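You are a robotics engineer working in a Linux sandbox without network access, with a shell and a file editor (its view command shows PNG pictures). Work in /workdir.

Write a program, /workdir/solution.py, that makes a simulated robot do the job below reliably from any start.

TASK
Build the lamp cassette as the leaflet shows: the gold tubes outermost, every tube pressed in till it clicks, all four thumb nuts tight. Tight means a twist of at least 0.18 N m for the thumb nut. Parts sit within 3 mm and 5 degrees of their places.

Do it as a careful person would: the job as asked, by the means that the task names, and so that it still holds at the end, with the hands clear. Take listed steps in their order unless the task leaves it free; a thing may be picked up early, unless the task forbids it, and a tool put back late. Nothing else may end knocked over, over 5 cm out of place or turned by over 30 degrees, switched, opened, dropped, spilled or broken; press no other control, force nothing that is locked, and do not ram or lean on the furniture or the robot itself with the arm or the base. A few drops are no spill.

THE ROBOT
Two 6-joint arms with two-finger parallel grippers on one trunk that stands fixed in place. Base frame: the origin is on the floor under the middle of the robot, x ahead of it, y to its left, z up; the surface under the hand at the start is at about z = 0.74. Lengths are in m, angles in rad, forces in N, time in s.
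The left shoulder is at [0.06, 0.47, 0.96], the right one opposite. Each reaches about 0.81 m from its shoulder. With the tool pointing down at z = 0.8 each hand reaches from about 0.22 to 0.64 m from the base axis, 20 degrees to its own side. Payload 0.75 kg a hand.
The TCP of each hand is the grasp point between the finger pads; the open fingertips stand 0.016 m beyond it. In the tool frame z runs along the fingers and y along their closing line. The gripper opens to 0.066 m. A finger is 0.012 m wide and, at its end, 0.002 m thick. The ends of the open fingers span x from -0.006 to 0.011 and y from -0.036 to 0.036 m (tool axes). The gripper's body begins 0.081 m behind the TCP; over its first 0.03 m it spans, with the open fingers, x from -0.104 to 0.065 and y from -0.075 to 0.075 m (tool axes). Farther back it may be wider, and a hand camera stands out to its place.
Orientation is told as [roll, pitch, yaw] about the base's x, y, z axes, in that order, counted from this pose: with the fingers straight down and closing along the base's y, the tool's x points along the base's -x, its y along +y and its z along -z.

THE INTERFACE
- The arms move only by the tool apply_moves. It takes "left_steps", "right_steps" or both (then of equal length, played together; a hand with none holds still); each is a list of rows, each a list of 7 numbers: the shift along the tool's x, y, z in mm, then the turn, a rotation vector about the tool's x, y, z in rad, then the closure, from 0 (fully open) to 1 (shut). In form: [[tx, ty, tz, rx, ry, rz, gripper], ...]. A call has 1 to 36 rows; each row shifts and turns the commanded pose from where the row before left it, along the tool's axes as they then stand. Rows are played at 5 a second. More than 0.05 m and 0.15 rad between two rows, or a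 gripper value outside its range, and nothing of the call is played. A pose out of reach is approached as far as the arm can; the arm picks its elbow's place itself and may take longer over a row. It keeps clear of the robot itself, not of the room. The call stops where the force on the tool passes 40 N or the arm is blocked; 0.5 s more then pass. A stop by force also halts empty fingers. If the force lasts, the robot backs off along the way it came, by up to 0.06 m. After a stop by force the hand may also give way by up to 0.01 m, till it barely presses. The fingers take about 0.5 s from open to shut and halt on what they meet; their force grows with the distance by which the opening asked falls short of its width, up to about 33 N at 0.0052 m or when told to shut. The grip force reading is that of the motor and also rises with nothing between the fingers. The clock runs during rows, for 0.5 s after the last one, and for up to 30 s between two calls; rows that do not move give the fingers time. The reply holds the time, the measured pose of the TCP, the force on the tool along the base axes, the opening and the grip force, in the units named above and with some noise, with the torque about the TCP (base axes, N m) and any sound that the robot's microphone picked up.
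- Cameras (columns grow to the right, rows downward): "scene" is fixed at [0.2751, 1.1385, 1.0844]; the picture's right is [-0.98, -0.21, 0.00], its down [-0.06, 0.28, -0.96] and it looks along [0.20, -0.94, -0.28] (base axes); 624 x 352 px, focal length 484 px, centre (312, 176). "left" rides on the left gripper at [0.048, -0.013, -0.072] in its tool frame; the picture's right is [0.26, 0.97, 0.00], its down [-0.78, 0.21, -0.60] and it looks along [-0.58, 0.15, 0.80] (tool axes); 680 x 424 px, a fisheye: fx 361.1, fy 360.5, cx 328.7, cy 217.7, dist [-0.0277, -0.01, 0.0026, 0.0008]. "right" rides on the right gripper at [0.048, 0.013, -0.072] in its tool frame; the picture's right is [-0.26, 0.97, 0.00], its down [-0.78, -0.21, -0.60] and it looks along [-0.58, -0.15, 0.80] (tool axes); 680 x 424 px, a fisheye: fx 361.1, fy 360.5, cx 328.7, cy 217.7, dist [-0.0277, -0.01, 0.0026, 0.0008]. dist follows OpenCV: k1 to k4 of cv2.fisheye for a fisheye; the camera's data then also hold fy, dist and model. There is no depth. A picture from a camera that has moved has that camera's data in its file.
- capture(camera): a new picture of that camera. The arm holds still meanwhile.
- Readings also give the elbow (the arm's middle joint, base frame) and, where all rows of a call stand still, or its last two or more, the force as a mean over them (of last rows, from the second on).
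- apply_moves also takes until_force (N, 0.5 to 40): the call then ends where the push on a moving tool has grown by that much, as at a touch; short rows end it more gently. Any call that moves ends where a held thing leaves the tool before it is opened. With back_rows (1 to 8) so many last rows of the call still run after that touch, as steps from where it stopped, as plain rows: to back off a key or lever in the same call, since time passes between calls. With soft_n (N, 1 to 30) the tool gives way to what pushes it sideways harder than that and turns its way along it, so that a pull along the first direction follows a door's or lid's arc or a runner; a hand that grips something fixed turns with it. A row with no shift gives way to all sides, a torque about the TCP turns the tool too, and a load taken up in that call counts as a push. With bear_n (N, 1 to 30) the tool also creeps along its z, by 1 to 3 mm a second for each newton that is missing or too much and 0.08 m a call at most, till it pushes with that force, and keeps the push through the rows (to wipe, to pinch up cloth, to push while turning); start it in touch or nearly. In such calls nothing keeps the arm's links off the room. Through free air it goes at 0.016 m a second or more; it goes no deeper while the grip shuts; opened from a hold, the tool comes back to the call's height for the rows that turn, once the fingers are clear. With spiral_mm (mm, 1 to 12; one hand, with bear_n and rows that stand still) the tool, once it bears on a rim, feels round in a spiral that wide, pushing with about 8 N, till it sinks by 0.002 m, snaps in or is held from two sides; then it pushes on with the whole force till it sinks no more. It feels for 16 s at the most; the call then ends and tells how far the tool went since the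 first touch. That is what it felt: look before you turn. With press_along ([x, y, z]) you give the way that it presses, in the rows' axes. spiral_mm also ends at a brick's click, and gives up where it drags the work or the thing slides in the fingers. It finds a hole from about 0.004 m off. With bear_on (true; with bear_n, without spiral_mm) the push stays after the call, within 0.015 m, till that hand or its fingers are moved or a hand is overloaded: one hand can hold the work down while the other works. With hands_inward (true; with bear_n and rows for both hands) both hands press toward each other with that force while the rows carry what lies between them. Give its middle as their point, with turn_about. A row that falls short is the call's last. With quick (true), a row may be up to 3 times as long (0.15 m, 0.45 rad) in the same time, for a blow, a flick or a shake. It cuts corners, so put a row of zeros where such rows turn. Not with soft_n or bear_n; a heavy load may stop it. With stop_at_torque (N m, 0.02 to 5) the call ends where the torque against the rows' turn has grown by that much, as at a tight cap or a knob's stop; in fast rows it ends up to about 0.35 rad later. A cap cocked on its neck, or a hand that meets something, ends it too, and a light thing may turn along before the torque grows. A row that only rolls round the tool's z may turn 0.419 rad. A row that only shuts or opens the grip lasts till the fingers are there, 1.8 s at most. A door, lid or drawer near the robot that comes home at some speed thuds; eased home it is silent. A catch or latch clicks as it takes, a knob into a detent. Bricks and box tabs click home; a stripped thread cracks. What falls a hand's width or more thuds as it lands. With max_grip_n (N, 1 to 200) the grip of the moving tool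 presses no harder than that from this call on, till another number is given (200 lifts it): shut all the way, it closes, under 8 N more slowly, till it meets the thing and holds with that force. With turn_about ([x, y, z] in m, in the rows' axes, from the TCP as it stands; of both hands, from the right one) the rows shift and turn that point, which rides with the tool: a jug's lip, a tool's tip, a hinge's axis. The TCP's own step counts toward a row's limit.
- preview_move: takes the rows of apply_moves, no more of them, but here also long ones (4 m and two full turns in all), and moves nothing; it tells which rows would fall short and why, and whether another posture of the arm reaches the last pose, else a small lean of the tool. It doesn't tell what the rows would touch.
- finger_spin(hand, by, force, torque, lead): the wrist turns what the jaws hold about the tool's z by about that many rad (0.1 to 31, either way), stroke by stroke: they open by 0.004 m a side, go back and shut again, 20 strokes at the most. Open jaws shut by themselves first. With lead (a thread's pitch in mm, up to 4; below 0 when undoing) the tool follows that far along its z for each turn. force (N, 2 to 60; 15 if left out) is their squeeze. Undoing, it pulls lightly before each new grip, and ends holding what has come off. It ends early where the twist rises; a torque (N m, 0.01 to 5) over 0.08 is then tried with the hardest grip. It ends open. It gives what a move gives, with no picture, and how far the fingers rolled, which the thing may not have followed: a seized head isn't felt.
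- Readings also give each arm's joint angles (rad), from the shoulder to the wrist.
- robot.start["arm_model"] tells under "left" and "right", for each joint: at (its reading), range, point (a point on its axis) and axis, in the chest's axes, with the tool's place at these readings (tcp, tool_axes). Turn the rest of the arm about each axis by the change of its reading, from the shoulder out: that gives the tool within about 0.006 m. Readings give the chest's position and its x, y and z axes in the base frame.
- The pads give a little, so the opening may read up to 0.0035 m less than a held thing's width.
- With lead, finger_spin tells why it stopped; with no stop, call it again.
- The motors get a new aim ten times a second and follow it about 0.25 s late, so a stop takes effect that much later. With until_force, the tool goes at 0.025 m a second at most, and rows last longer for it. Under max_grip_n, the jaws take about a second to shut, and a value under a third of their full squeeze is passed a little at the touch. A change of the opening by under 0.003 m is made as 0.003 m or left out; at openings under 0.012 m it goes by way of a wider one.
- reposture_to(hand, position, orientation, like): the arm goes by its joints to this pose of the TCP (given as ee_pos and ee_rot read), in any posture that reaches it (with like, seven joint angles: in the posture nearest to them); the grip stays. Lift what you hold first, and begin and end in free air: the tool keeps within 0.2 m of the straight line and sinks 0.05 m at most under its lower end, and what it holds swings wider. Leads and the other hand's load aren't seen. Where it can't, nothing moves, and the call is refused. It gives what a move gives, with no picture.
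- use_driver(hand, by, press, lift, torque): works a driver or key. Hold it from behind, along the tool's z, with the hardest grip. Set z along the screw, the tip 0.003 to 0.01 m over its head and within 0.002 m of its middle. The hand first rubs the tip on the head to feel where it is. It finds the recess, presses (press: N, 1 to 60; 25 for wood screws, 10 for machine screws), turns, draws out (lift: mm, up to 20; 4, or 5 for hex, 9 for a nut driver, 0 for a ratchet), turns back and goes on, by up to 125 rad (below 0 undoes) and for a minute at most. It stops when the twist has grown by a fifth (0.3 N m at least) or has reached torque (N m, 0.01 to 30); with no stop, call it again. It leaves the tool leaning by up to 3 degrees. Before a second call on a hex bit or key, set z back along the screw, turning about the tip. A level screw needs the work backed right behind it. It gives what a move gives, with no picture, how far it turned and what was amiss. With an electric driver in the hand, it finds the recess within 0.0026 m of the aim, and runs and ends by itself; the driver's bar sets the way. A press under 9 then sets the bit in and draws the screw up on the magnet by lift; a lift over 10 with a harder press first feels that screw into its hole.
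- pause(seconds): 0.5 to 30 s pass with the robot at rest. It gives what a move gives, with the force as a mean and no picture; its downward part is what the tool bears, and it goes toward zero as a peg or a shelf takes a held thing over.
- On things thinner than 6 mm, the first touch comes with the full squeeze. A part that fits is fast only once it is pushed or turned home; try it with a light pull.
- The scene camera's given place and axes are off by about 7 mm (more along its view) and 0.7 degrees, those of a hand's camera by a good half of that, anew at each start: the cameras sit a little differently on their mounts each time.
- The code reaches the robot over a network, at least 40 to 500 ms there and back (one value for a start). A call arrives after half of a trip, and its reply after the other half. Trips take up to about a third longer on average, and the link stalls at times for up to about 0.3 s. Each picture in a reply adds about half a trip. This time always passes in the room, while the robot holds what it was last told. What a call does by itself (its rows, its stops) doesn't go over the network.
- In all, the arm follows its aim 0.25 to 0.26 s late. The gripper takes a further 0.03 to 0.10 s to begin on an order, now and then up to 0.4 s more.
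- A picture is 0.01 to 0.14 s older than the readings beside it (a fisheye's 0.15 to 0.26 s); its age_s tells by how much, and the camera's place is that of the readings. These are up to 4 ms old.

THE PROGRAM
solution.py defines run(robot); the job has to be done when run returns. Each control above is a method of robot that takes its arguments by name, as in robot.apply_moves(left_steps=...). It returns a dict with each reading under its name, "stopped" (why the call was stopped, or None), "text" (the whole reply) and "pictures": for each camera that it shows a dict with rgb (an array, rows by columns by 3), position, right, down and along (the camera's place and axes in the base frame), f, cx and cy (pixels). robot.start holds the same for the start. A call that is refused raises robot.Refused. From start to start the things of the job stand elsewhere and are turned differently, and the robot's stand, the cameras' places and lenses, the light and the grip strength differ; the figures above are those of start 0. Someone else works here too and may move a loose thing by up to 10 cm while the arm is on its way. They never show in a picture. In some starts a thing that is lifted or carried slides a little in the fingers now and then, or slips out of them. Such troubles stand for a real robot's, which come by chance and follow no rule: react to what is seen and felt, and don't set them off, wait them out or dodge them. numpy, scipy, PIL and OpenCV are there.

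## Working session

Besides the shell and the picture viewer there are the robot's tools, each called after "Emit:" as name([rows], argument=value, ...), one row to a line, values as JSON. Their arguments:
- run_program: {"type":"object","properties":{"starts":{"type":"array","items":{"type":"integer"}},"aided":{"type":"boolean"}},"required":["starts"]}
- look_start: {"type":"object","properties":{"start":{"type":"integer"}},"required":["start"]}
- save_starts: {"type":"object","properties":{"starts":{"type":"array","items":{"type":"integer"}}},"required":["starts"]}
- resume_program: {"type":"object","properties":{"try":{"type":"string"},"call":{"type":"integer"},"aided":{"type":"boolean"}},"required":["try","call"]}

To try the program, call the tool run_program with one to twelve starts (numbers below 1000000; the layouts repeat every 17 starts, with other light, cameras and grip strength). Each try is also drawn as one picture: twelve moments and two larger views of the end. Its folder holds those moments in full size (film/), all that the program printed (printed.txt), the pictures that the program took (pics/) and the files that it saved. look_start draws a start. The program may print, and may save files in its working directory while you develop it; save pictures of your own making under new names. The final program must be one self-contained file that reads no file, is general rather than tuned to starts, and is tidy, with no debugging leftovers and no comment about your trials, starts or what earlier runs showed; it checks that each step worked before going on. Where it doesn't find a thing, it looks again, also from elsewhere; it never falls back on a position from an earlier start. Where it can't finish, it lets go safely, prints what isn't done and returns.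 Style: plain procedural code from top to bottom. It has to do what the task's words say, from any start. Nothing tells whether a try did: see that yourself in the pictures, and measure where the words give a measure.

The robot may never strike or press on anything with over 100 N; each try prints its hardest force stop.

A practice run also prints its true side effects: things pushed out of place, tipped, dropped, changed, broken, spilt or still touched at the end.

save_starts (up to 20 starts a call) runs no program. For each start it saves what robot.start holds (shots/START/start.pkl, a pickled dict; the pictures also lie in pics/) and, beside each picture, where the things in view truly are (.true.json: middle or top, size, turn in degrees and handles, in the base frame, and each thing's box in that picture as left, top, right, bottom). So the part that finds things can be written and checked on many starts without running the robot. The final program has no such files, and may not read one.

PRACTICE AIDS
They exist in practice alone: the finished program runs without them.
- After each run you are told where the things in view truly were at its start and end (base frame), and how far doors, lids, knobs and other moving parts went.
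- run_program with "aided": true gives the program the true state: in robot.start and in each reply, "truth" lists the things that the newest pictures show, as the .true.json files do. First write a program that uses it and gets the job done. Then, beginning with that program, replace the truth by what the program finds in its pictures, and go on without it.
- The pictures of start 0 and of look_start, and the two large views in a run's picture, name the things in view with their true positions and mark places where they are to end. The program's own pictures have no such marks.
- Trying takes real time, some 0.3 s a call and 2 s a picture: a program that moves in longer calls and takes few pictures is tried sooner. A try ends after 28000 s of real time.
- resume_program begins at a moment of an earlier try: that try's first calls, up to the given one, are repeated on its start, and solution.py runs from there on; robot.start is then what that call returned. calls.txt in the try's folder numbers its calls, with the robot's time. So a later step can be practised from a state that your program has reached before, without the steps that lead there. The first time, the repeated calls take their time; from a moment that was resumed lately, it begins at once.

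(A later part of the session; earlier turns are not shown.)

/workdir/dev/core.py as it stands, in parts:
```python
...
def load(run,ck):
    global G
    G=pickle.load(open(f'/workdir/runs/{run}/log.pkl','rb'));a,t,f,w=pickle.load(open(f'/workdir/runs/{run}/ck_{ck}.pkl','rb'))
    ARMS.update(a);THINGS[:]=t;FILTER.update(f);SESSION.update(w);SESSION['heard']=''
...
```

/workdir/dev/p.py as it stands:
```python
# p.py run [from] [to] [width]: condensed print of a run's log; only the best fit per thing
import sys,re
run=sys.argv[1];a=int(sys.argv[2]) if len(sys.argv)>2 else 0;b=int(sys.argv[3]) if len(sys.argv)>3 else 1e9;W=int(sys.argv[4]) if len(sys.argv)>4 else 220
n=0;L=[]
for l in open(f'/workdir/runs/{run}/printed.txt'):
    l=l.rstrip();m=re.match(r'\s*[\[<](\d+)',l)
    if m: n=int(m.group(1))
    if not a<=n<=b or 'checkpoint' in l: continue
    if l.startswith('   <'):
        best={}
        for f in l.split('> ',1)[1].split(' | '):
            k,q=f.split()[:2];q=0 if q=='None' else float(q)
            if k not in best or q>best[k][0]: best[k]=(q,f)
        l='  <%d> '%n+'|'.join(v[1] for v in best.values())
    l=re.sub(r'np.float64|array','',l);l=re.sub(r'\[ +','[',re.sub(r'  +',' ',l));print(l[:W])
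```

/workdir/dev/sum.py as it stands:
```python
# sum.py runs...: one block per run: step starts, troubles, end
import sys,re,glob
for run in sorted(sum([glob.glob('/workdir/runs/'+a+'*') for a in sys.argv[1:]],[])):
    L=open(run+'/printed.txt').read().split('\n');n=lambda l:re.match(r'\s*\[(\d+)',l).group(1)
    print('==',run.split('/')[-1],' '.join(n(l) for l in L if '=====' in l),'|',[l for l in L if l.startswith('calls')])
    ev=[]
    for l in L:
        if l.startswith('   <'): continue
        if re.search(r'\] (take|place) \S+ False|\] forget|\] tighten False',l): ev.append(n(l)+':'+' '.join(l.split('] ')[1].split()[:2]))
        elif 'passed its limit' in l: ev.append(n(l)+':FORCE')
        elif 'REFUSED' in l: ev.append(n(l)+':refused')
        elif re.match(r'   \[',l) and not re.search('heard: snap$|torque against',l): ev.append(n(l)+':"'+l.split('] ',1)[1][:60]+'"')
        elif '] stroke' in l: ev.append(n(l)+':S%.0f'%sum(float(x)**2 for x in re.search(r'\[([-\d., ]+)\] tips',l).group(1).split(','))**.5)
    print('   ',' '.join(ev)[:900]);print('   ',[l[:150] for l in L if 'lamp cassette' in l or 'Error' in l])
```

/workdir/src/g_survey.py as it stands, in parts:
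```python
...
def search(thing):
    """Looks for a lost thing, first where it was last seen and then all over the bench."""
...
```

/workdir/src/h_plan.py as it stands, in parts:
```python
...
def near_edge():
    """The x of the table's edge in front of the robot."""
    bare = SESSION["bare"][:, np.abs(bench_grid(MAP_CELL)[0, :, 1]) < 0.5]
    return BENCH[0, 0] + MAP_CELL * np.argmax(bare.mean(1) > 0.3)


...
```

```bash
cd /workdir && cp -r src src_bak3 && python3 dev/sum.py 043
```

```text
== 043_start102 0 38 116 119 166 211 256 298 344 389 433 482 531 588 633 678 723 819 919 1020 | ['calls 1137 pictures 186 real 1766 cpu 61']
    102:S17 112:S21 797:"stopped in row 3 (left hand): the torque grew by the amount " 897:"stopped in row 3 (right hand): the torque grew by the amount" 998:"stopped in row 3 (left hand): the torque grew by the amount " 1028:S22 1037:S22 1118:"stopped in row 4 (right hand): the torque grew by the amount"
    ['The lamp cassette is built.']
== 043_start104 0 38 82 85 197 244 288 341 384 429 475 522 589 633 678 747 808 897 980 1084 | ['calls 1185 pictures 183 real 1738 cpu 58']
    74:S22 156:place ruby13 874:"stopped in row 4 (left hand): the torque grew by the amount " 963:"stopped in row 3 (left hand): the torque grew by the amount " 1061:"stopped in row 3 (right hand): the torque grew by the amount" 1164:"stopped in row 3 (right hand): the torque grew by the amount"
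    ['The lamp cassette is built.']
== 043_start107 0 38 87 90 143 184 228 277 321 362 406 457 509 555 599 644 735 831 922 1023 | ['calls 1139 pictures 184 real 1619 cpu 61']
    74:S20 83:S19 669:S23 679:S23 688:S23 697:S19 808:"stopped in row 3 (left hand): the torque grew by the amount " 905:"stopped in row 3 (left hand): the torque grew by the amount " 1001:"stopped in row 2 (right hand): the torque grew by the amount" 1032:S21 1115:"stopped in row 3 (right hand): the torque grew by the amount"
    ['The lamp cassette is built.']
== 043_start108 0 38 89 92 138 184 227 275 323 371 477 525 581 625 679 734 796 887 984 1080 | ['calls 1181 pictures 182 real 1753 cpu 62']
    75:S16 85:S18 444:place guard2 864:"stopped in row 3 (left hand): the torque grew by the amount " 959:"stopped in row 3 (left hand): the torque grew by the amount " 1061:"stopped in row 3 (right hand): the torque grew by the amount" 1160:"stopped in row 3 (right hand): the torque grew by the amount"
    ['The lamp cassette is built.']
== 043_start109 0 38 109 112 158 203 253 307 354 397 484 533 581 626 678 727 803 894 981 1074 | ['calls 1185 pictures 191 real 1794 cpu 59']
    101:S21 421:S24 430:S20 750:S31 759:S20 871:"stopped in row 3 (left hand): the torque grew by the amount " 962:"stopped in row 3 (left hand): the torque grew by the amount " 1054:"stopped in row 3 (right hand): the torque grew by the amount" 1083:S19 1164:"stopped in row 3 (right hand): the torque grew by the amount"
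    ['The lamp cassette is built.']
== 043_start110 0 38 107 110 154 441 491 560 603 647 713 763 816 859 902 945 1050 1135 1224 1327 | ['calls 1445 pictures 223 real 2329 cpu 92']
    103:S17 188:place ruby14 234:place ruby14 279:forget ruby14 279:place ruby14 280:"heard: pop" 343:place ruby14 389:place ruby14 389:forget ruby14 671:FORCE 671:S2 680:S20 970:S24 980:S21 989:S18 998:S19 1007:S24 1016:S19 1118:"stopped in row 4 (left hand): the torque grew by the amount " 1201:"stopped in row 3 (left hand): the torque grew by the amount " 1302:"stopped in row 3 (right hand): the torque grew by the amount" 1336:S20 1345:S19 1426:"stopped in row 3 (right hand): the torque grew by the amount"
    ['The lamp cassette is built.']
== 043_start111 0 38 90 93 140 181 225 270 317 365 430 502 551 608 651 706 754 844 930 1018 | ['calls 1134 pictures 186 real 1569 cpu 64']
    73:S19 82:S24 389:S26 398:S18 454:S31 463:S26 821:"stopped in row 3 (left hand): the torque grew by the amount " 910:"stopped in row 3 (left hand): the torque grew by the amount " 998:"stopped in row 3 (left hand): the torque grew by the amount " 1026:S19 1035:S18 1110:"stopped in row 3 (right hand): the torque grew by the amount"
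    ['The lamp cassette is built.']
== 043_start115 0 38 89 92 141 185 232 272 320 373 420 468 520 566 613 675 759 842 931 1027 | ['calls 1145 pictures 184 real 1848 cpu 96']
    72:S18 81:S24 700:S22 709:S20 825:"stopped in row 3 (left hand): the torque grew by the amount " 908:"stopped in row 3 (left hand): the torque grew by the amount " 1004:"stopped in row 3 (right hand): the torque grew by the amount" 1036:S15 1121:"stopped in row 3 (right hand): the torque grew by the amount"
    ['The lamp cassette is built.']
== 043_start116 0 38 113 116 159 203 250 298 343 389 455 527 592 660 704 753 808 905 1003 1106 | ['calls 1232 pictures 197 real 2040 cpu 91']
    100:S18 109:S15 413:S18 422:S15 481:S21 490:S18 553:S15 616:S18 886:"stopped in row 3 (left hand): the torque grew by the amount " 981:"stopped in row 2 (left hand): the torque grew by the amount " 1081:"stopped in row 2 (left hand): the torque grew by the amount " 1114:S16 1123:S18 1208:"stopped in row 3 (right hand): the torque grew by the amount"
    ['The lamp cassette is built.']
== 043_start117 0 38 78 81 135 182 227 275 320 364 474 523 | ['calls 525 pictures 105 real 759 cpu 47']
    74:S16 388:S26 397:S20 431:place guard2
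    ["The lamp cassette isn't finished: a cover part is out of reach"]
== 043_start118 0 38 51 54 97 148 188 233 276 316 374 456 511 596 645 703 750 853 952 1055 | ['calls 1180 pictures 185 real 1711 cpu 66']
    47:S19 340:S22 399:FORCE 399:S6 408:S20 417:S17 539:S21 548:S31 557:S19 828:"stopped in row 3 (left hand): the torque grew by the amount " 929:"stopped in row 3 (right hand): the torque grew by the amount" 1033:"stopped in row 4 (left hand): the torque grew by the amount " 1063:S18 1072:S21 1153:"stopped in row 3 (right hand): the torque grew by the amount"
    ['The lamp cassette is built.']
```

View /workdir/runs/043_start116/film.png

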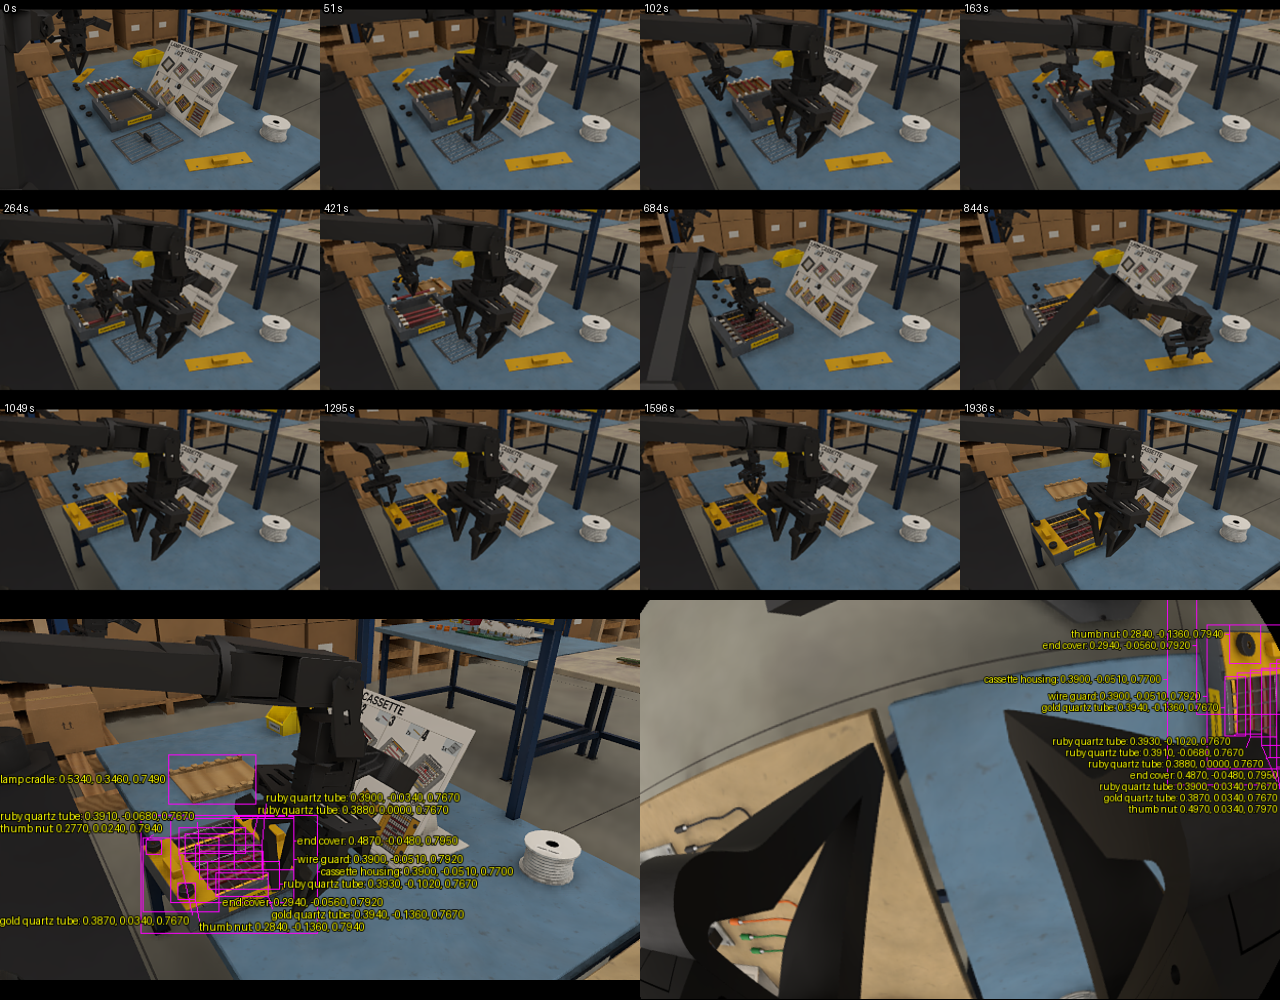

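```bash
cd /workdir && grep -h "\] shove\|\] stroke" runs/043_start116/printed.txt | sed 's/np.float64//g; s/array//g' | cut -c1-170; python3 - <<'EOF'
exec(open('/workdir/dev/core.py').read())
import glob
for r in sorted(glob.glob('runs/04[03]_*')):
    load(r[5:],'2');L=G
    T=[(i,t) for i,e in enumerate(L) for t in (e[1].get('truth') or []) if 'housing' in t['name']]
    print(r,'edge %.3f'%near_edge(),'min x %.3f'%min(t['centre'][0] for i,t in T),'tilt',max(t['tilt'] for i,t in T),'z',min(t['centre'][2] for i,t in T),[(i,t['centre'],t['yaw']) for i,t in T if t['tilt']>0][:1])
EOF
```

```text
[100 t=176] stroke left True [18.0, 1.6, 2.4] tips z 31.4 lean 25
[109 t=198] stroke left True [14.2, 2.7, 2.5] tips z 31.9 lean 28
[113 t=205] shove [-0.12 -0.   -0.  ] -> (([397.17,  90.36]), (-0.6050699196870412)) true ([0.396, 0.096, 0.77], 0.0, 1)
[413 t=629] stroke left True [-4.3, 17.0, 5.8] tips z 24.2 lean 23
[422 t=644] stroke left True [-2.0, 14.0, 5.8] tips z 24.2 lean 21
[426 t=651] shove [-0.  -0.1 -0. ] -> (([396.86, -13.33]), (2.5525920698916966)) true ([0.395, -0.01, 0.77], 3.0, 1)
[481 t=746] stroke right True [-3.6, -20.0, 5.5] tips z 23.4 lean 24
[490 t=760] stroke right True [-0.1, -16.3, 6.7] tips z 23.4 lean 21
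[494 t=767] shove [0.  0.1 0. ] -> (([392.88,  90.41]), (0.15003558540486095)) true ([0.391, 0.095, 0.77], 0.0, 1)
[553 t=872] stroke left True [2.3, 13.9, 5.2] tips z 26.1 lean 21
[557 t=879] shove [-0.   -0.04 -0.  ] -> (([397.57,  45.19]), (2.312550377577146)) true ([0.396, 0.049, 0.77], 3.0, 1)
[616 t=981] stroke right True [-1.2, -17.4, 4.7] tips z 22.3 lean 23
[620 t=988] shove [0.   0.06 0.  ] -> (([393.89, 100.99]), (1.0654084466125804)) true ([0.393, 0.106, 0.77], 1.0, 1)
[1114 t=1728] stroke left True [-0.5, 15.2, 5.4] tips z 22.9 lean 23
[1123 t=1745] stroke left True [-2.2, 17.3, 5.6] tips z 24.9 lean 25
[1128 t=1756] shove [-0.   -0.17 -0.  ] -> (([393.02, -54.71]), (3.786682767762794)) true ([0.393, -0.049, 0.77], 4.0, 1)
runs/040_start103 edge 0.295 min x 0.409 tilt 0 z 0.771 []
runs/040_start105 edge 0.255 min x 0.355 tilt 0 z 0.771 []
runs/040_start106 edge 0.300 min x 0.400 tilt 1 z 0.771 [(1239, [0.4, 0.019, 0.771], 83.0)]
runs/040_start112 edge 0.295 min x 0.390 tilt 0 z 0.771 []
runs/040_start113 edge 0.250 min x 0.373 tilt 0 z 0.771 []
runs/040_start114 edge 0.290 min x 0.410 tilt 0 z 0.771 []
runs/040_start116 edge 0.285 min x 0.468 tilt 0 z 0.771 []
runs/040_start117 edge 0.175 min x 0.325 tilt 0 z 0.771 []
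runs/043_start102 edge 0.255 min x 0.354 tilt 0 z 0.771 []
runs/043_start104 edge 0.200 min x 0.369 tilt 0 z 0.771 []
runs/043_start107 edge 0.200 min x 0.358 tilt 0 z 0.771 []
runs/043_start108 edge 0.245 min x 0.362 tilt 0 z 0.771 []
runs/043_start109 edge 0.205 min x 0.363 tilt 0 z 0.771 []
runs/043_start110 edge 0.190 min x 0.369 tilt 0 z 0.771 []
runs/043_start111 edge 0.245 min x 0.371 tilt 0 z 0.771 []
runs/043_start115 edge 0.255 min x 0.357 tilt 0 z 0.771 []
runs/043_start116 edge 0.295 min x 0.390 tilt 1 z 0.77 [(110, [0.396, 0.096, 0.77], 0.0)]
runs/043_start117 edge 0.170 min x 0.325 tilt 0 z 0.771 []
runs/043_start118 edge 0.200 min x 0.367 tilt 0 z 0.771 []
```

```bash
cd /workdir && python3 dev/p.py 043_start110 150 441 200 | grep -v "^  <" | cut -c1-210 | head -90
```

```text
 <154> housing0 0.88 [-0.1 0.1 -0.2]|ruby13 0.98 [-0.6 0. 0. ]
[154 t=242] place ruby13 True (([0.57, 0.01, -0.01, -0. , 0. ]), ([0.32, 0.078, 0.768], -83.0, 11))
[154 t=242] ===== install ['ruby', 'housing0']
[154 t=242] plan_part cost 0.1 left ruby14 lean -0 width 11 shift None
 <158> finger 0.97 [-0. 0. -0.]|cradle1 0.89 [0.6 -4.5 0.8]|ruby14 0.96 [-0.5 0.1 0.1]
 <162> finger 1.00 [-0. -0. 0.]|cradle1 0.93 [0.4 0.3 0.5]|ruby14 0.89 [-0.2 0. 0. ]
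 <168> ruby14 0.93 [-1.1 -0.1 -0.2]
[168 t=262] take ruby14 True width 10.6 in hand [-1.44 -0.06 0.17 0.02 0.01 0.05]
 <172> ruby14 0.94 [-3. 0.1 -0.3]|housing0 0.93 [-1.9 1.7 -1.9]
[172 t=269] inspect_seat True err [-1.88 -1.44 46.94 -0.29 0.79 0.13]
 <176> ruby14 0.94 [-2.4 0.1 0.1]|housing0 0.86 [0.1 -0.1 -0.1]
[176 t=273] inspect_seat True err [-0.82 0.25 31.36 -0.32 -0.03 0.07]
 <180> ruby14 0.93 [-3.4 0.3 0.5]|housing0 0.82 [-0.3 -0.1 -0.1]
[180 t=277] inspect_seat True err [4.26 -0.01 11.73 0.71 3.41 0.08]
[188 t=288] settle False miss 3.63
[188 t=288] place ruby14 False (([3.3 , -1.22, 14.68, 0.16, -0.51]), ([0.354, 0.083, 0.78], -83.0, 11))
 <192> ruby14 0.93 [-2.5 -0.1 -0.1]|housing0 0.91 [0.2 -0. 0.2]
[192 t=292] inspect_seat True err [-3.09 2.24 45.52 -0.22 -3.34 0.38]
 <196> ruby14 0.95 [0. 0.1 0. ]|housing0 0.90 [-0.2 0. -0.3]
[196 t=296] inspect_seat True err [-3.62 0.71 29.72 0.27 0.67 -0.13]
 <200> ruby14 0.60 [-3.7 -0.6 -1.2]|housing0 0.84 [-0.2 -0.2 -0.1]
[200 t=300] inspect_seat True err [3.04 0.46 13.54 -0.88 2.99 -1.12]
 <204> ruby14 0.64 [-2.5 -1.3 -2.6]|housing0 0.84 [-0.1 0.1 0.1]
[204 t=304] inspect_seat True err [2.39 -0.63 16.81 -0.47 -3.41 -3.25]
[209 t=310] sink from err [-2.22 2.9 14.47 -0.07 0.31 -0.07] dz [-0.3 -1.4 -1.6] dxy [0.2 0.4 0.4] to err [-1.83 2.96 12.92 0.03 -0.1 -0.1 ]
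[213 t=315] sink from err [-1.57 2.76 12.71 0.16 0.18 0.15] dz [-0.1 -0.4] dxy [0.1 0.2] to err [-1.35 2.75 12.42 0.04 -0.11 0.13]
[217 t=319] sink from err [3.03 -2.44 10.46 0.03 -0.45 -0.76] dz [-0.4 -0.4] dxy [0.1 0.1] to err [3.11 -2.54 10.05 0.01 -0.38 -1.16]
[222 t=325] sink from err [5. 2.05 14.82 0.37 -0.61 -0.2 ] dz [-0.4 -0.5 -0.3] dxy [0.6 0.7 1.2] to err [5.78 3. 14.57 0.48 -1.02 -0.16]
[226 t=329] sink from err [-1.73 0.24 8.11 0.03 0.05 0.04] dz [-0. -0.] dxy [0.1 0.2] to err [-1.72 0.43 8.1 -0.09 -0.01 0.15]
[230 t=334] sink from err [5.79 -0.09 13.24 0.32 -0.92 -0. ] dz [0.1 -0. ] dxy [0.5 1.5] to err [7.27 0.07 13.3 0.38 -1.32 -0.02]
[234 t=338] sink from err [2.63 4.47 13.16 0.59 -0.79 0.18] dz [0.1 0.1] dxy [0.8 1.3] to err [3.62 5.39 13.33 0.76 -1.25 0.16]
[234 t=338] place ruby14 False (([3.62, 5.39, 13.33, 0.76, -1.25]), ([0.354, 0.092, 0.78], -83.0, 14))
 <238> ruby14 0.72 [-1.4 0.9 -7.2]|housing0 0.90 [0.3 0.1 0.1]
[238 t=342] inspect_seat True err [0.62 1.09 52.43 0.16 2.8 3.12]
 <242> ruby14 0.70 [-4.3 -0.1 -0.5]|housing0 0.87 [-0.3 -0.2 0. ]
[242 t=347] inspect_seat True err [-0.11 0.36 30.16 -0.01 0.17 0.21]
 <246> ruby14 0.60 [0.1 -1. -3. ]|housing0 0.83 [-0.3 0.1 -0.2]
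[246 t=351] inspect_seat True err [-0.04 0.35 17.28 0.62 -0.92 -1.69]
 <254> ruby14 0.59 [-0.3 -0.4 -1.9]|housing0 0.85 [0.1 0. 0.1]
[254 t=360] inspect_seat True err [0.29 0.3 17.01 0.71 -0.95 -1.11]
[258 t=365] sink from err [0.8 2.13 16.21 -0.05 -0.44 -0.37] dz [-0.1 -0.1] dxy [0.1 0.1] to err [0.91 2.19 16.15 0.01 -0.61 -0.26]
[263 t=371] sink from err [1.14 1.45 15.45 0.07 -0.62 -0.27] dz [-0. -0.7 -0.8] dxy [0.1 0.6 0.6] to err [1.38 1.87 14.73 0.17 -1.02 -0.4 ]
[267 t=376] sink from err [2.08 -1.06 13.37 0.19 -0.64 -0.11] dz [-0. -0.] dxy [0. 0.] to err [2.05 -1.08 13.38 0.08 -0.76 -0.12]
[271 t=380] sink from err [2.08 2.78 12.25 0.3 -0.39 -0.14] dz [-0.1 -0.1] dxy [0.1 0.1] to err [2.16 2.84 12.16 0.19 -0.51 -0.15]
[275 t=384] sink from err [-1.45 -0.66 6.48 -0.13 -0.15 0.2 ] dz [-0.1 -0.1] dxy [0. 0.1] to err [-1.44 -0.56 6.38 -0.13 -0.15 0.2 ]
[279 t=389] sink from err [2.23 0.5 11.54 0.31 -0.35 0.02] dz [0. 0.] dxy [0. 0.] to err [2.23 0.5 11.54 0.31 -0.35 0.02]
[279 t=389] forget ruby14
[279 t=389] place ruby14 False False
 [280 t=393 apply_moves] heard: pop
 <282> housing0 0.90 [0.8 2.4 -0.4]|cradle1 0.87 [-0.3 -1.5 -1. ]|guard2 0.94 [-0.3 0.5 -0.7]|cover3 0.99 [-0.5 2.4 -0.5]|cover5 0.93 [0.8 -0.1 0. ]|nut8 1.00 [-0.6 0.1 -0.2]|nut9 0.99 [0. -0. -0.1]|n
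[282 t=394] plan_part cost 1.1 left ruby14 lean -0 width 11 shift None
 <286> finger 1.00 [-0. 0. 0.]|ruby14 0.95 [2.8 -6.9 -13.5]
 <290> finger 0.98 [-0. -0. -0.]|ruby14 0.94 [-0.4 0.6 -1.3]
 <296> ruby14 0.98 [-0.2 0.1 -2.2]
[296 t=413] take ruby14 True width 10.6 in hand [0.33 0.17 -1.99 -0.1 0.06 -0.36]
 <300> ruby14 0.97 [-0. -0.1 -0.1]|housing0 0.91 [0.2 -3.1 3.8]
[300 t=418] inspect_seat True err [-0.53 2.71 52.25 0.61 0.24 -0.43]
 <304> ruby14 0.98 [0. 0. -0.]|housing0 0.86 [0. -0.2 -0.2]
[304 t=422] inspect_seat True err [-1.4 0.18 31.16 -0.08 0.1 0.06]
 <308> ruby14 0.93 [-0.6 0.1 0.3]|housing0 0.85 [-0.1 -0.4 -0.2]
[308 t=426] inspect_seat True err [1.06 0.6 12.21 0.28 7.79 0.08]
 <312> ruby14 0.92 [-1.1 -0. -0. ]|housing0 0.78 [-0.5 -0.4 0.3]
[312 t=430] inspect_seat True err [-0.95 0.11 11.1 0.18 8.35 -0.21]
[316 t=435] sink from err [1.37 0.43 9.42 0.29 -0.23 -0.16] dz [-0. -0.1] dxy [1. 1.6] to err [2.96 0.75 9.32 0.49 -0.77 -0. ]
[321 t=441] sink from err [2.38 -0.15 9.31 0.38 -0.52 -0.26] dz [-0.1 -0.7 -0.8] dxy [0.7 1.4 1.6] to err [3.97 0.15 8.51 0.52 -1.06 -0.01]
[325 t=445] sink from err [1.2 1.18 9.2 0.37 -0.45 -0.43] dz [-0.3 -0.3] dxy [0.8 1. ] to err [2.12 1.6 8.89 0.4 -0.75 -0.42]
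[329 t=449] sink from err [0.64 -0.81 9.03 0.39 -0.24 -0.31] dz [-0. -0.3] dxy [0.4 0.9] to err [1.56 -0.48 8.72 0.38 -0.53 -0.04]
[334 t=455] sink from err [2.59 1.02 8.55 0.56 -0.24 -0.37] dz [-0.6 -0.7 -0.9] dxy [1. 1.2 1.4] to err [3.99 0.9 7.62 0.38 -0.77 0.07]
[338 t=459] sink from err [0.09 1.2 8.41 0.27 -0.35 -0.06] dz [-0.1 -0.1] dxy [0.3 0.5] to err [0.57 1.36 8.3 0.21 -0.64 0.13]
[343 t=465] sink from err [2. -1.34 8.21 0.17 -0.41 -0.1 ] dz [-0.1 -1.3 -1.6] dxy [0.3 1.8 2.3] to err [4.32 -1.07 6.61 0.16 -1.07 0.55]
[343 t=465] place ruby14 False (([4.32, -1.07, 6.61, 0.16, -1.07]), ([0.353, 0.089, 0.781], -83.0, 13))
 <347> ruby14 0.75 [-0.3 -0.2 -1.5]|housing0 0.88 [0.4 -0.5 0.7]
[347 t=469] inspect_seat True err [-3.21 0.04 45.66 -0.79 10.45 1.45]
 <351> ruby14 0.89 [-5.4 0.1 2.4]|housing0 0.84 [-0.8 -1.5 0.4]
[351 t=474] inspect_seat True err [2.66 0.69 28.34 0.33 0.26 0.5 ]
 <355> ruby14 0.65 [0.9 -0.2 2.2]|housing0 0.76 [0.7 0.1 -0.5]
[355 t=478] inspect_seat True err [0.86 0.52 7.96 0.73 7.25 -1.56]
 <359> ruby14 0.52 [0.4 0.3 -0.6]|housing0 0.76 [-0.5 -1. 0.9]
[359 t=483] inspect_seat True err [-0.85 0.87 12.86 -0.4 4.7 0.98]
[363 t=488] sink from err [1.73 0.52 8.3 0.04 -0.34 -0.08] dz [-0.1 -0.1] dxy [0.5 1. ] to err [2.73 0.86 8.28 -0.04 -0.98 0.26]
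[367 t=493] sink from err [2.14 1.63 7.95 0.44 -0.36 0.07] dz [-0. -0.1] dxy [0.1 0.5] to err [2.6 1.79 7.88 0.1 -0.53 0.64]
[371 t=498] sink from err [-3.84 4.21 7.11 0.3 0.05 0.3 ] dz [-0.4 -0.5] dxy [1.7 2.1] to err [-1.66 4.16 6.71 -0.11 -0.65 1.16]
[376 t=504] sink from err [-1.89 1.58 4.83 -0.17 0.16 0.54] dz [-0.7 -0.9 -1.2] dxy [2.2 2.4 2.8] to err [0.42 -0.06 3.71 -0.52 -0.26 1.04]
[380 t=509] sink from err [0.44 -0.95 3.12 -0.26 0.28 -0.1 ] dz [-0.1 0.1] dxy [0.5 1.1] to err [1.5 -0.62 3.28 -0.27 -0.13 0.28]
 <382> ruby14 0.14 [2.7 -0.1 0.5]|housing0 0.61 [-0.3 -0.6 0.5]
[382 t=510] inspect_seat True err [0.98 0.32 3.14 -0.2 -0.38 0.36]
[389 t=521] place ruby14 False (([-3.19, -2.54, -3.62, -1.09, 0.46]), ([0.353, 0.092, 0.781], -84.0, 8))
[389 t=521] forget ruby14
 <392> housing0 0.93 [-0.4 4.1 -0.5]|cradle1 0.89 [-1.6 1.6 -1. ]|guard2 0.94 [0.9 -0.5 -0.2]|cover3 0.99 [-0.4 0.6 -0.1]|cover5 0.93 [0.7 0. -0. ]|nut8 1.00 [0.2 0.4 -0.1]|nut9 1.00 [0.1 0.2 -0. ]|nu
[392 t=527] plan_part cost 2.7 left ruby14 lean 5 width 11 shift None
```

```bash
cd /workdir && cat dev/ov.py dev/b1.py; python3 dev/ov.py 043_start110 v/a.png 168 172 176 180; grep "^   <1[678]" runs/043_start110/printed.txt | cut -c1-250
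```

```text
# ov.py run out idx... : overlay the logged estimates on logged pictures
exec(open('/workdir/dev/core.py').read())
run,out=sys.argv[1:3];idx=[int(a) for a in sys.argv[3:]]
G=pickle.load(open(f'runs/{run}/log.pkl','rb'));S,a,t=pickle.load(open(f'runs/{run}/snap.pkl','rb'));ims=[];ARMS.update(a)
for i in idx:
    i=max(k for k in S if k<=i);e=G[i];cam=e[2][1]['camera'];arm=ARMS[cam];s=S[i];arm['width']=s['width'][cam];n=len(s['x']);FILTER.update(x=s['x'].copy(),P=np.eye(n)*1e-9)
    v=make_view(arm,e[1]['pictures'][cam]);FILTER['x']=s['x'].copy();THINGS[:]=t
    for th,(n,p) in zip(THINGS,s['T']): th.update(parent=None,base=p);FILTER['x'][th['slot']]=0
    im=canvas(v,float(os.environ.get('SC',1.25)))
    for th in THINGS:
        if os.environ.get('RAW') or th['base'] is None: continue
        try: px,nr,st,sl=expected_edges(v,[th],5)
        except Exception: continue
        if len(px): pl,sc=edge_candidates(v,px,nr,st,4);dots(im,v,px,agreement(pl,sc,np.zeros(len(px)),1.0).max(1))
    im=im[::-1,::-1].copy();cv2.putText(im,str(i),(5,20),0,0.7,(0,255,255),2);ims.append(im)
sheet(ims,min(len(ims),int(os.environ.get('COLS',2))),out,False)
# estimated minus true place of the held part relative to the housing, in the camera-facing frame (ahead, left, up), at pictures near the seat
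exec(open('/workdir/dev/core.py').read())
import re
np.set_printoptions(precision=1)
CEN=dict(guard=(0,0,12.5),cover=(0,0,10),nut=(0,0,9),ruby=(0,0,0),gold=(0,0,0))
for run in sys.argv[1:]:
    S,a,t=pickle.load(open(f'runs/{run}/snap.pkl','rb'));G=pickle.load(open(f'runs/{run}/log.pkl','rb'))
    L=open(f'runs/{run}/printed.txt').read().split('\n');out={}
    for i,l in enumerate(L):
        m=re.match(r'\[(\d+) t=\d+\] inspect_seat True err \[(.*)\]',l)
        if not m: continue
        k=int(m.group(1));e=np.array(m.group(2).split(),float)
        nm=re.match(r'\s*<\d+> ([a-z]+)(\d+)',L[i-1])
        if not nm or k not in S or e[2]>30 or np.hypot(*e[:2])>5 or nm.group(1) not in CEN: continue
        name,idx=nm.group(1),int(nm.group(2));T=G[k][1].get('truth') or []
        P=S[k]['T'][idx][1];H=S[k]['T'][0][1];p=carry(P,np.array(CEN[name])*MM)
        th=[x for x in T if 'housing' in x['name']];tp=[x for x in T if name in x['name']]
        if not th or not tp: continue
        tp=min(tp,key=lambda x:np.linalg.norm(np.array(x['centre'])-p));th=th[0]
        pic=list(G[k][1]['pictures'].values())[0];al=np.array(pic['along']);y=np.arctan2(al[1],al[0])
        d=((p-carry(H,[0,0,0.031]))-(np.array(tp['centre'])-th['centre']))/MM
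        out.setdefault((name,idx),[]).append(np.r_[rot_z(-y)@d])
    print(run,' | '.join('%s%d %s'%(k[0][0:2],k[1],np.median(v,0)) for k,v in out.items() if k[0] in ('guard','cover')))
   <16> cradle1 0.81 [-0.4  0.2  0.1] | cover3 0.99 [-0.  -0.1  0.1] | nut7 0.98 [ 0.   0.1 -0.1] | nut8 1.00 [ 0.3 -0.3  0. ] | nut10 0.99 [-0.7 -0.9 -0.2] | housing0 0.94 [  9.9 -11.2   2.6] | housing0 0.37 [ 8.3 13.6 10.5] | housing0 0.36 [-0.1 -5
   <162> finger 1.00 [-0. -0.  0.] | cradle1 0.93 [0.4 0.3 0.5] | ruby14 0.89 [-0.2  0.   0. ]
   <168> ruby14 0.93 [-1.1 -0.1 -0.2] | ruby14 0.93 [-4.9  0.1  0.6]
   <172> ruby14 0.91 [-0.4 -0.  -0.4] | ruby14 0.94 [-3.   0.1 -0.3] | housing0 0.93 [-1.9  1.7 -1.9]
   <176> ruby14 0.93 [-0.2  0.  -0.1] | ruby14 0.94 [-2.4  0.1  0.1] | housing0 0.86 [ 0.1 -0.1 -0.1]
   <180> ruby14 0.50 [ 0.1  0.1 -0.2] | ruby14 0.93 [-3.4  0.3  0.5] | housing0 0.82 [-0.3 -0.1 -0.1]
```

View /workdir/v/a.png

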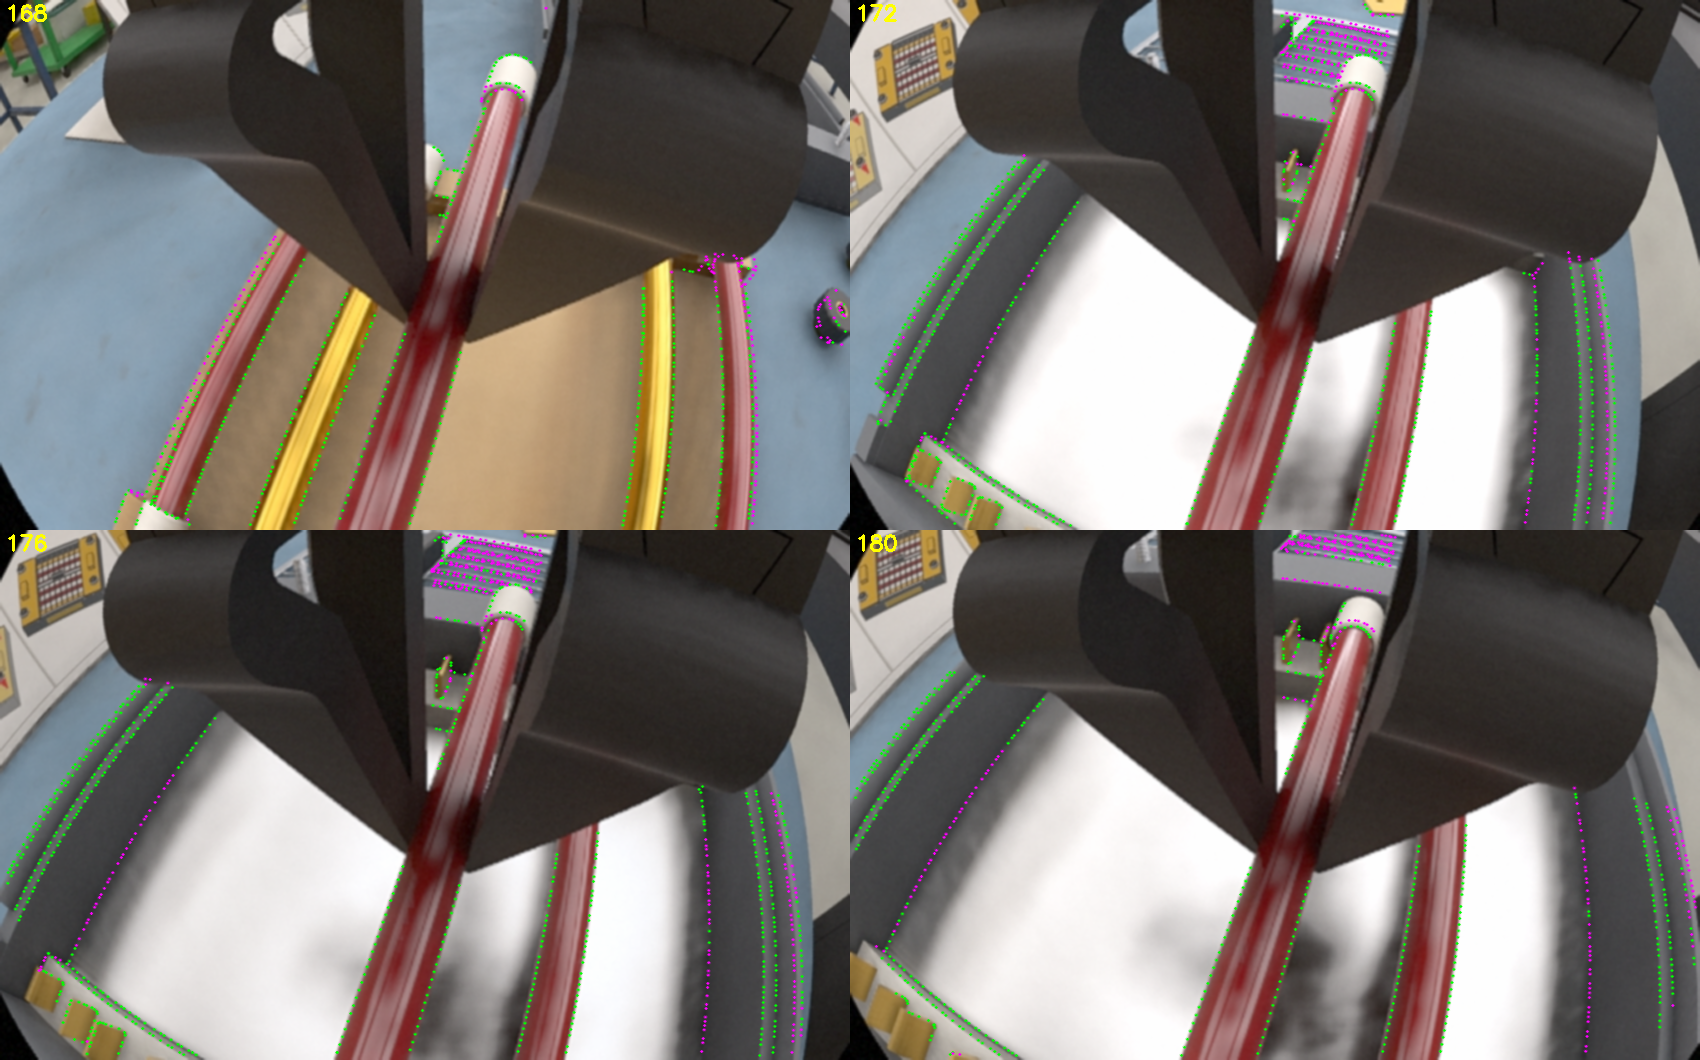

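```bash
cd /workdir && python3 - <<'EOF'
import re,glob,numpy as np
for run in sorted(glob.glob('runs/04[03]_*')):
    L=open(run+'/printed.txt').read().split('\n');o=[]
    for i,l in enumerate(L):
        if re.search(r'\] take (ruby|gold)\d+ True',l):
            f=re.findall(r'(\w+) ([\d.]+|None) \[([^\]]*)\]',L[i-1]);o.append('%s/%s'%(f[0][2].split()[0],f[1][2].split()[0]))
    print(run[5:],' '.join(o))
EOF
cat dev/z1.py; python3 dev/z1.py 043_start110 168,370,20,90,80 172,370,20,90,80 180,370,20,90,80
```

```text
040_start103 0.2/1.7 -0.6/-2.1 -0.4/-2.5 -0.2/-3.2 0.4/1.1 -0.2/-4.9
040_start105 0.2/1.7 -0./1. -0.1/0.7 0.3/2.2 -0.2/-0. 0.4/1.7
040_start106 0./0. 0./-0.1 0./0.1 -0.1/-0.1 0.1/0.2 0./0.1
040_start112 0./0.1 -0./-0. -0./-0.1 -0.1/-0.1 -0./0. -0./-0.
040_start113 -0.4/-2.1 -0.4/-2. -0.5/-3.2 -0.2/-2.3 -0.4/-0.3 -0.3/1.7
040_start114 -0.1/0.7 -0.2/1.1 -0.3/0.4 -0.3/-0.4 -0.1/-0.1 -0./-0.
040_start116 -0./0.9 0.1/2. 0.5/2.3 -0.1/-0.5 0.2/1.3 0.2/-0.4
040_start117 0.2/1.6 -0./-1.6 0.1/0. -0.6/0.4 -0.1/-0.2 0./0.
043_start102 0.3/-0.5 -0.6/-2.3 -0.2/-1.6 -0.7/-3.9 -0.1/-1.1 -0.6/-1.5
043_start104 -0.5/-0.4 -1./-4.5 -1.3/-5.4 -0.4/-0.3 -1.8/-8. 0.3/-5.
043_start107 0.6/2.8 0.1/1.8 -0.1/-2.3 -0.1/0.4 -0.2/0.9 0.3/-4.1
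043_start108 -0.7/-5.3 -0.3/-1.6 -1./-5. 0.1/-5.2 -1./-3.2 -1.3/-3.7
043_start109 0.1/-2. -0.8/-3. -0.9/-3.7 -1.6/-4.6 -0.3/-5.4 -0.7/-1.3
043_start110 -0.9/-5.6 -1.1/-4.9 -0.5/-0.2 -0.6/0.2 -1.1/-5.7 -1.6/-7.1 -0.2/-9.3 -0.5/-4.9
043_start111 -0.9/-4.6 -1.1/-4.5 -1.1/-5. -0.8/-5.3 -1.1/-7.3 -1./-2.6
043_start115 -1.6/-5.6 -1.5/-4.5 -1.3/-5.3 -0.9/-1.8 -1.4/-3.4 -0.5/-0.5
043_start116 0.1/-3.2 0.2/-5.3 -0.8/-5.4 -0.2/-6.8 0.4/-3.1 -1./-6.3
043_start117 0.3/-1.8 0.4/1.3 0.4/-3.6 0.4/-3.5 -0./-4.1 0.5/-2.7
043_start118 -0.4/0.1 -0.4/-4.8 -0.7/-0. -0.5/-3.8 -0.3/1.1 -0.5/-3.2
exec(open('/workdir/dev/core.py').read())
G=pickle.load(open(f'runs/{sys.argv[1]}/log.pkl','rb'));ims=[]
for a in sys.argv[2:]:
    i,x0,y0,w,h=map(int,a.split(','));im=list(G[i][1]['pictures'].values())[0]['rgb'][::-1,::-1,::-1]
    im=(255*(im[y0:y0+h,x0:x0+w]/255.)**0.7).astype(np.uint8);ims.append(cv2.resize(im,(1400,int(1400*h/w)),interpolation=cv2.INTER_CUBIC))
cv2.imwrite('v/a.png',np.vstack(ims))
for t in G[i][1]['truth']:
    if 'cover' in t['name']: print(t)
{'name': 'end cover', 'centre': [0.42, 0.505, 0.75], 'size': [0.054, 0.223, 0.02], 'yaw': -90.0, 'tilt': 0, 'foot_top_z': [0.74, 0.76]}
{'name': 'end cover', 'centre': [0.443, -0.368, 0.75], 'size': [0.054, 0.223, 0.02], 'yaw': 29.0, 'tilt': 0, 'foot_top_z': [0.74, 0.76]}
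```

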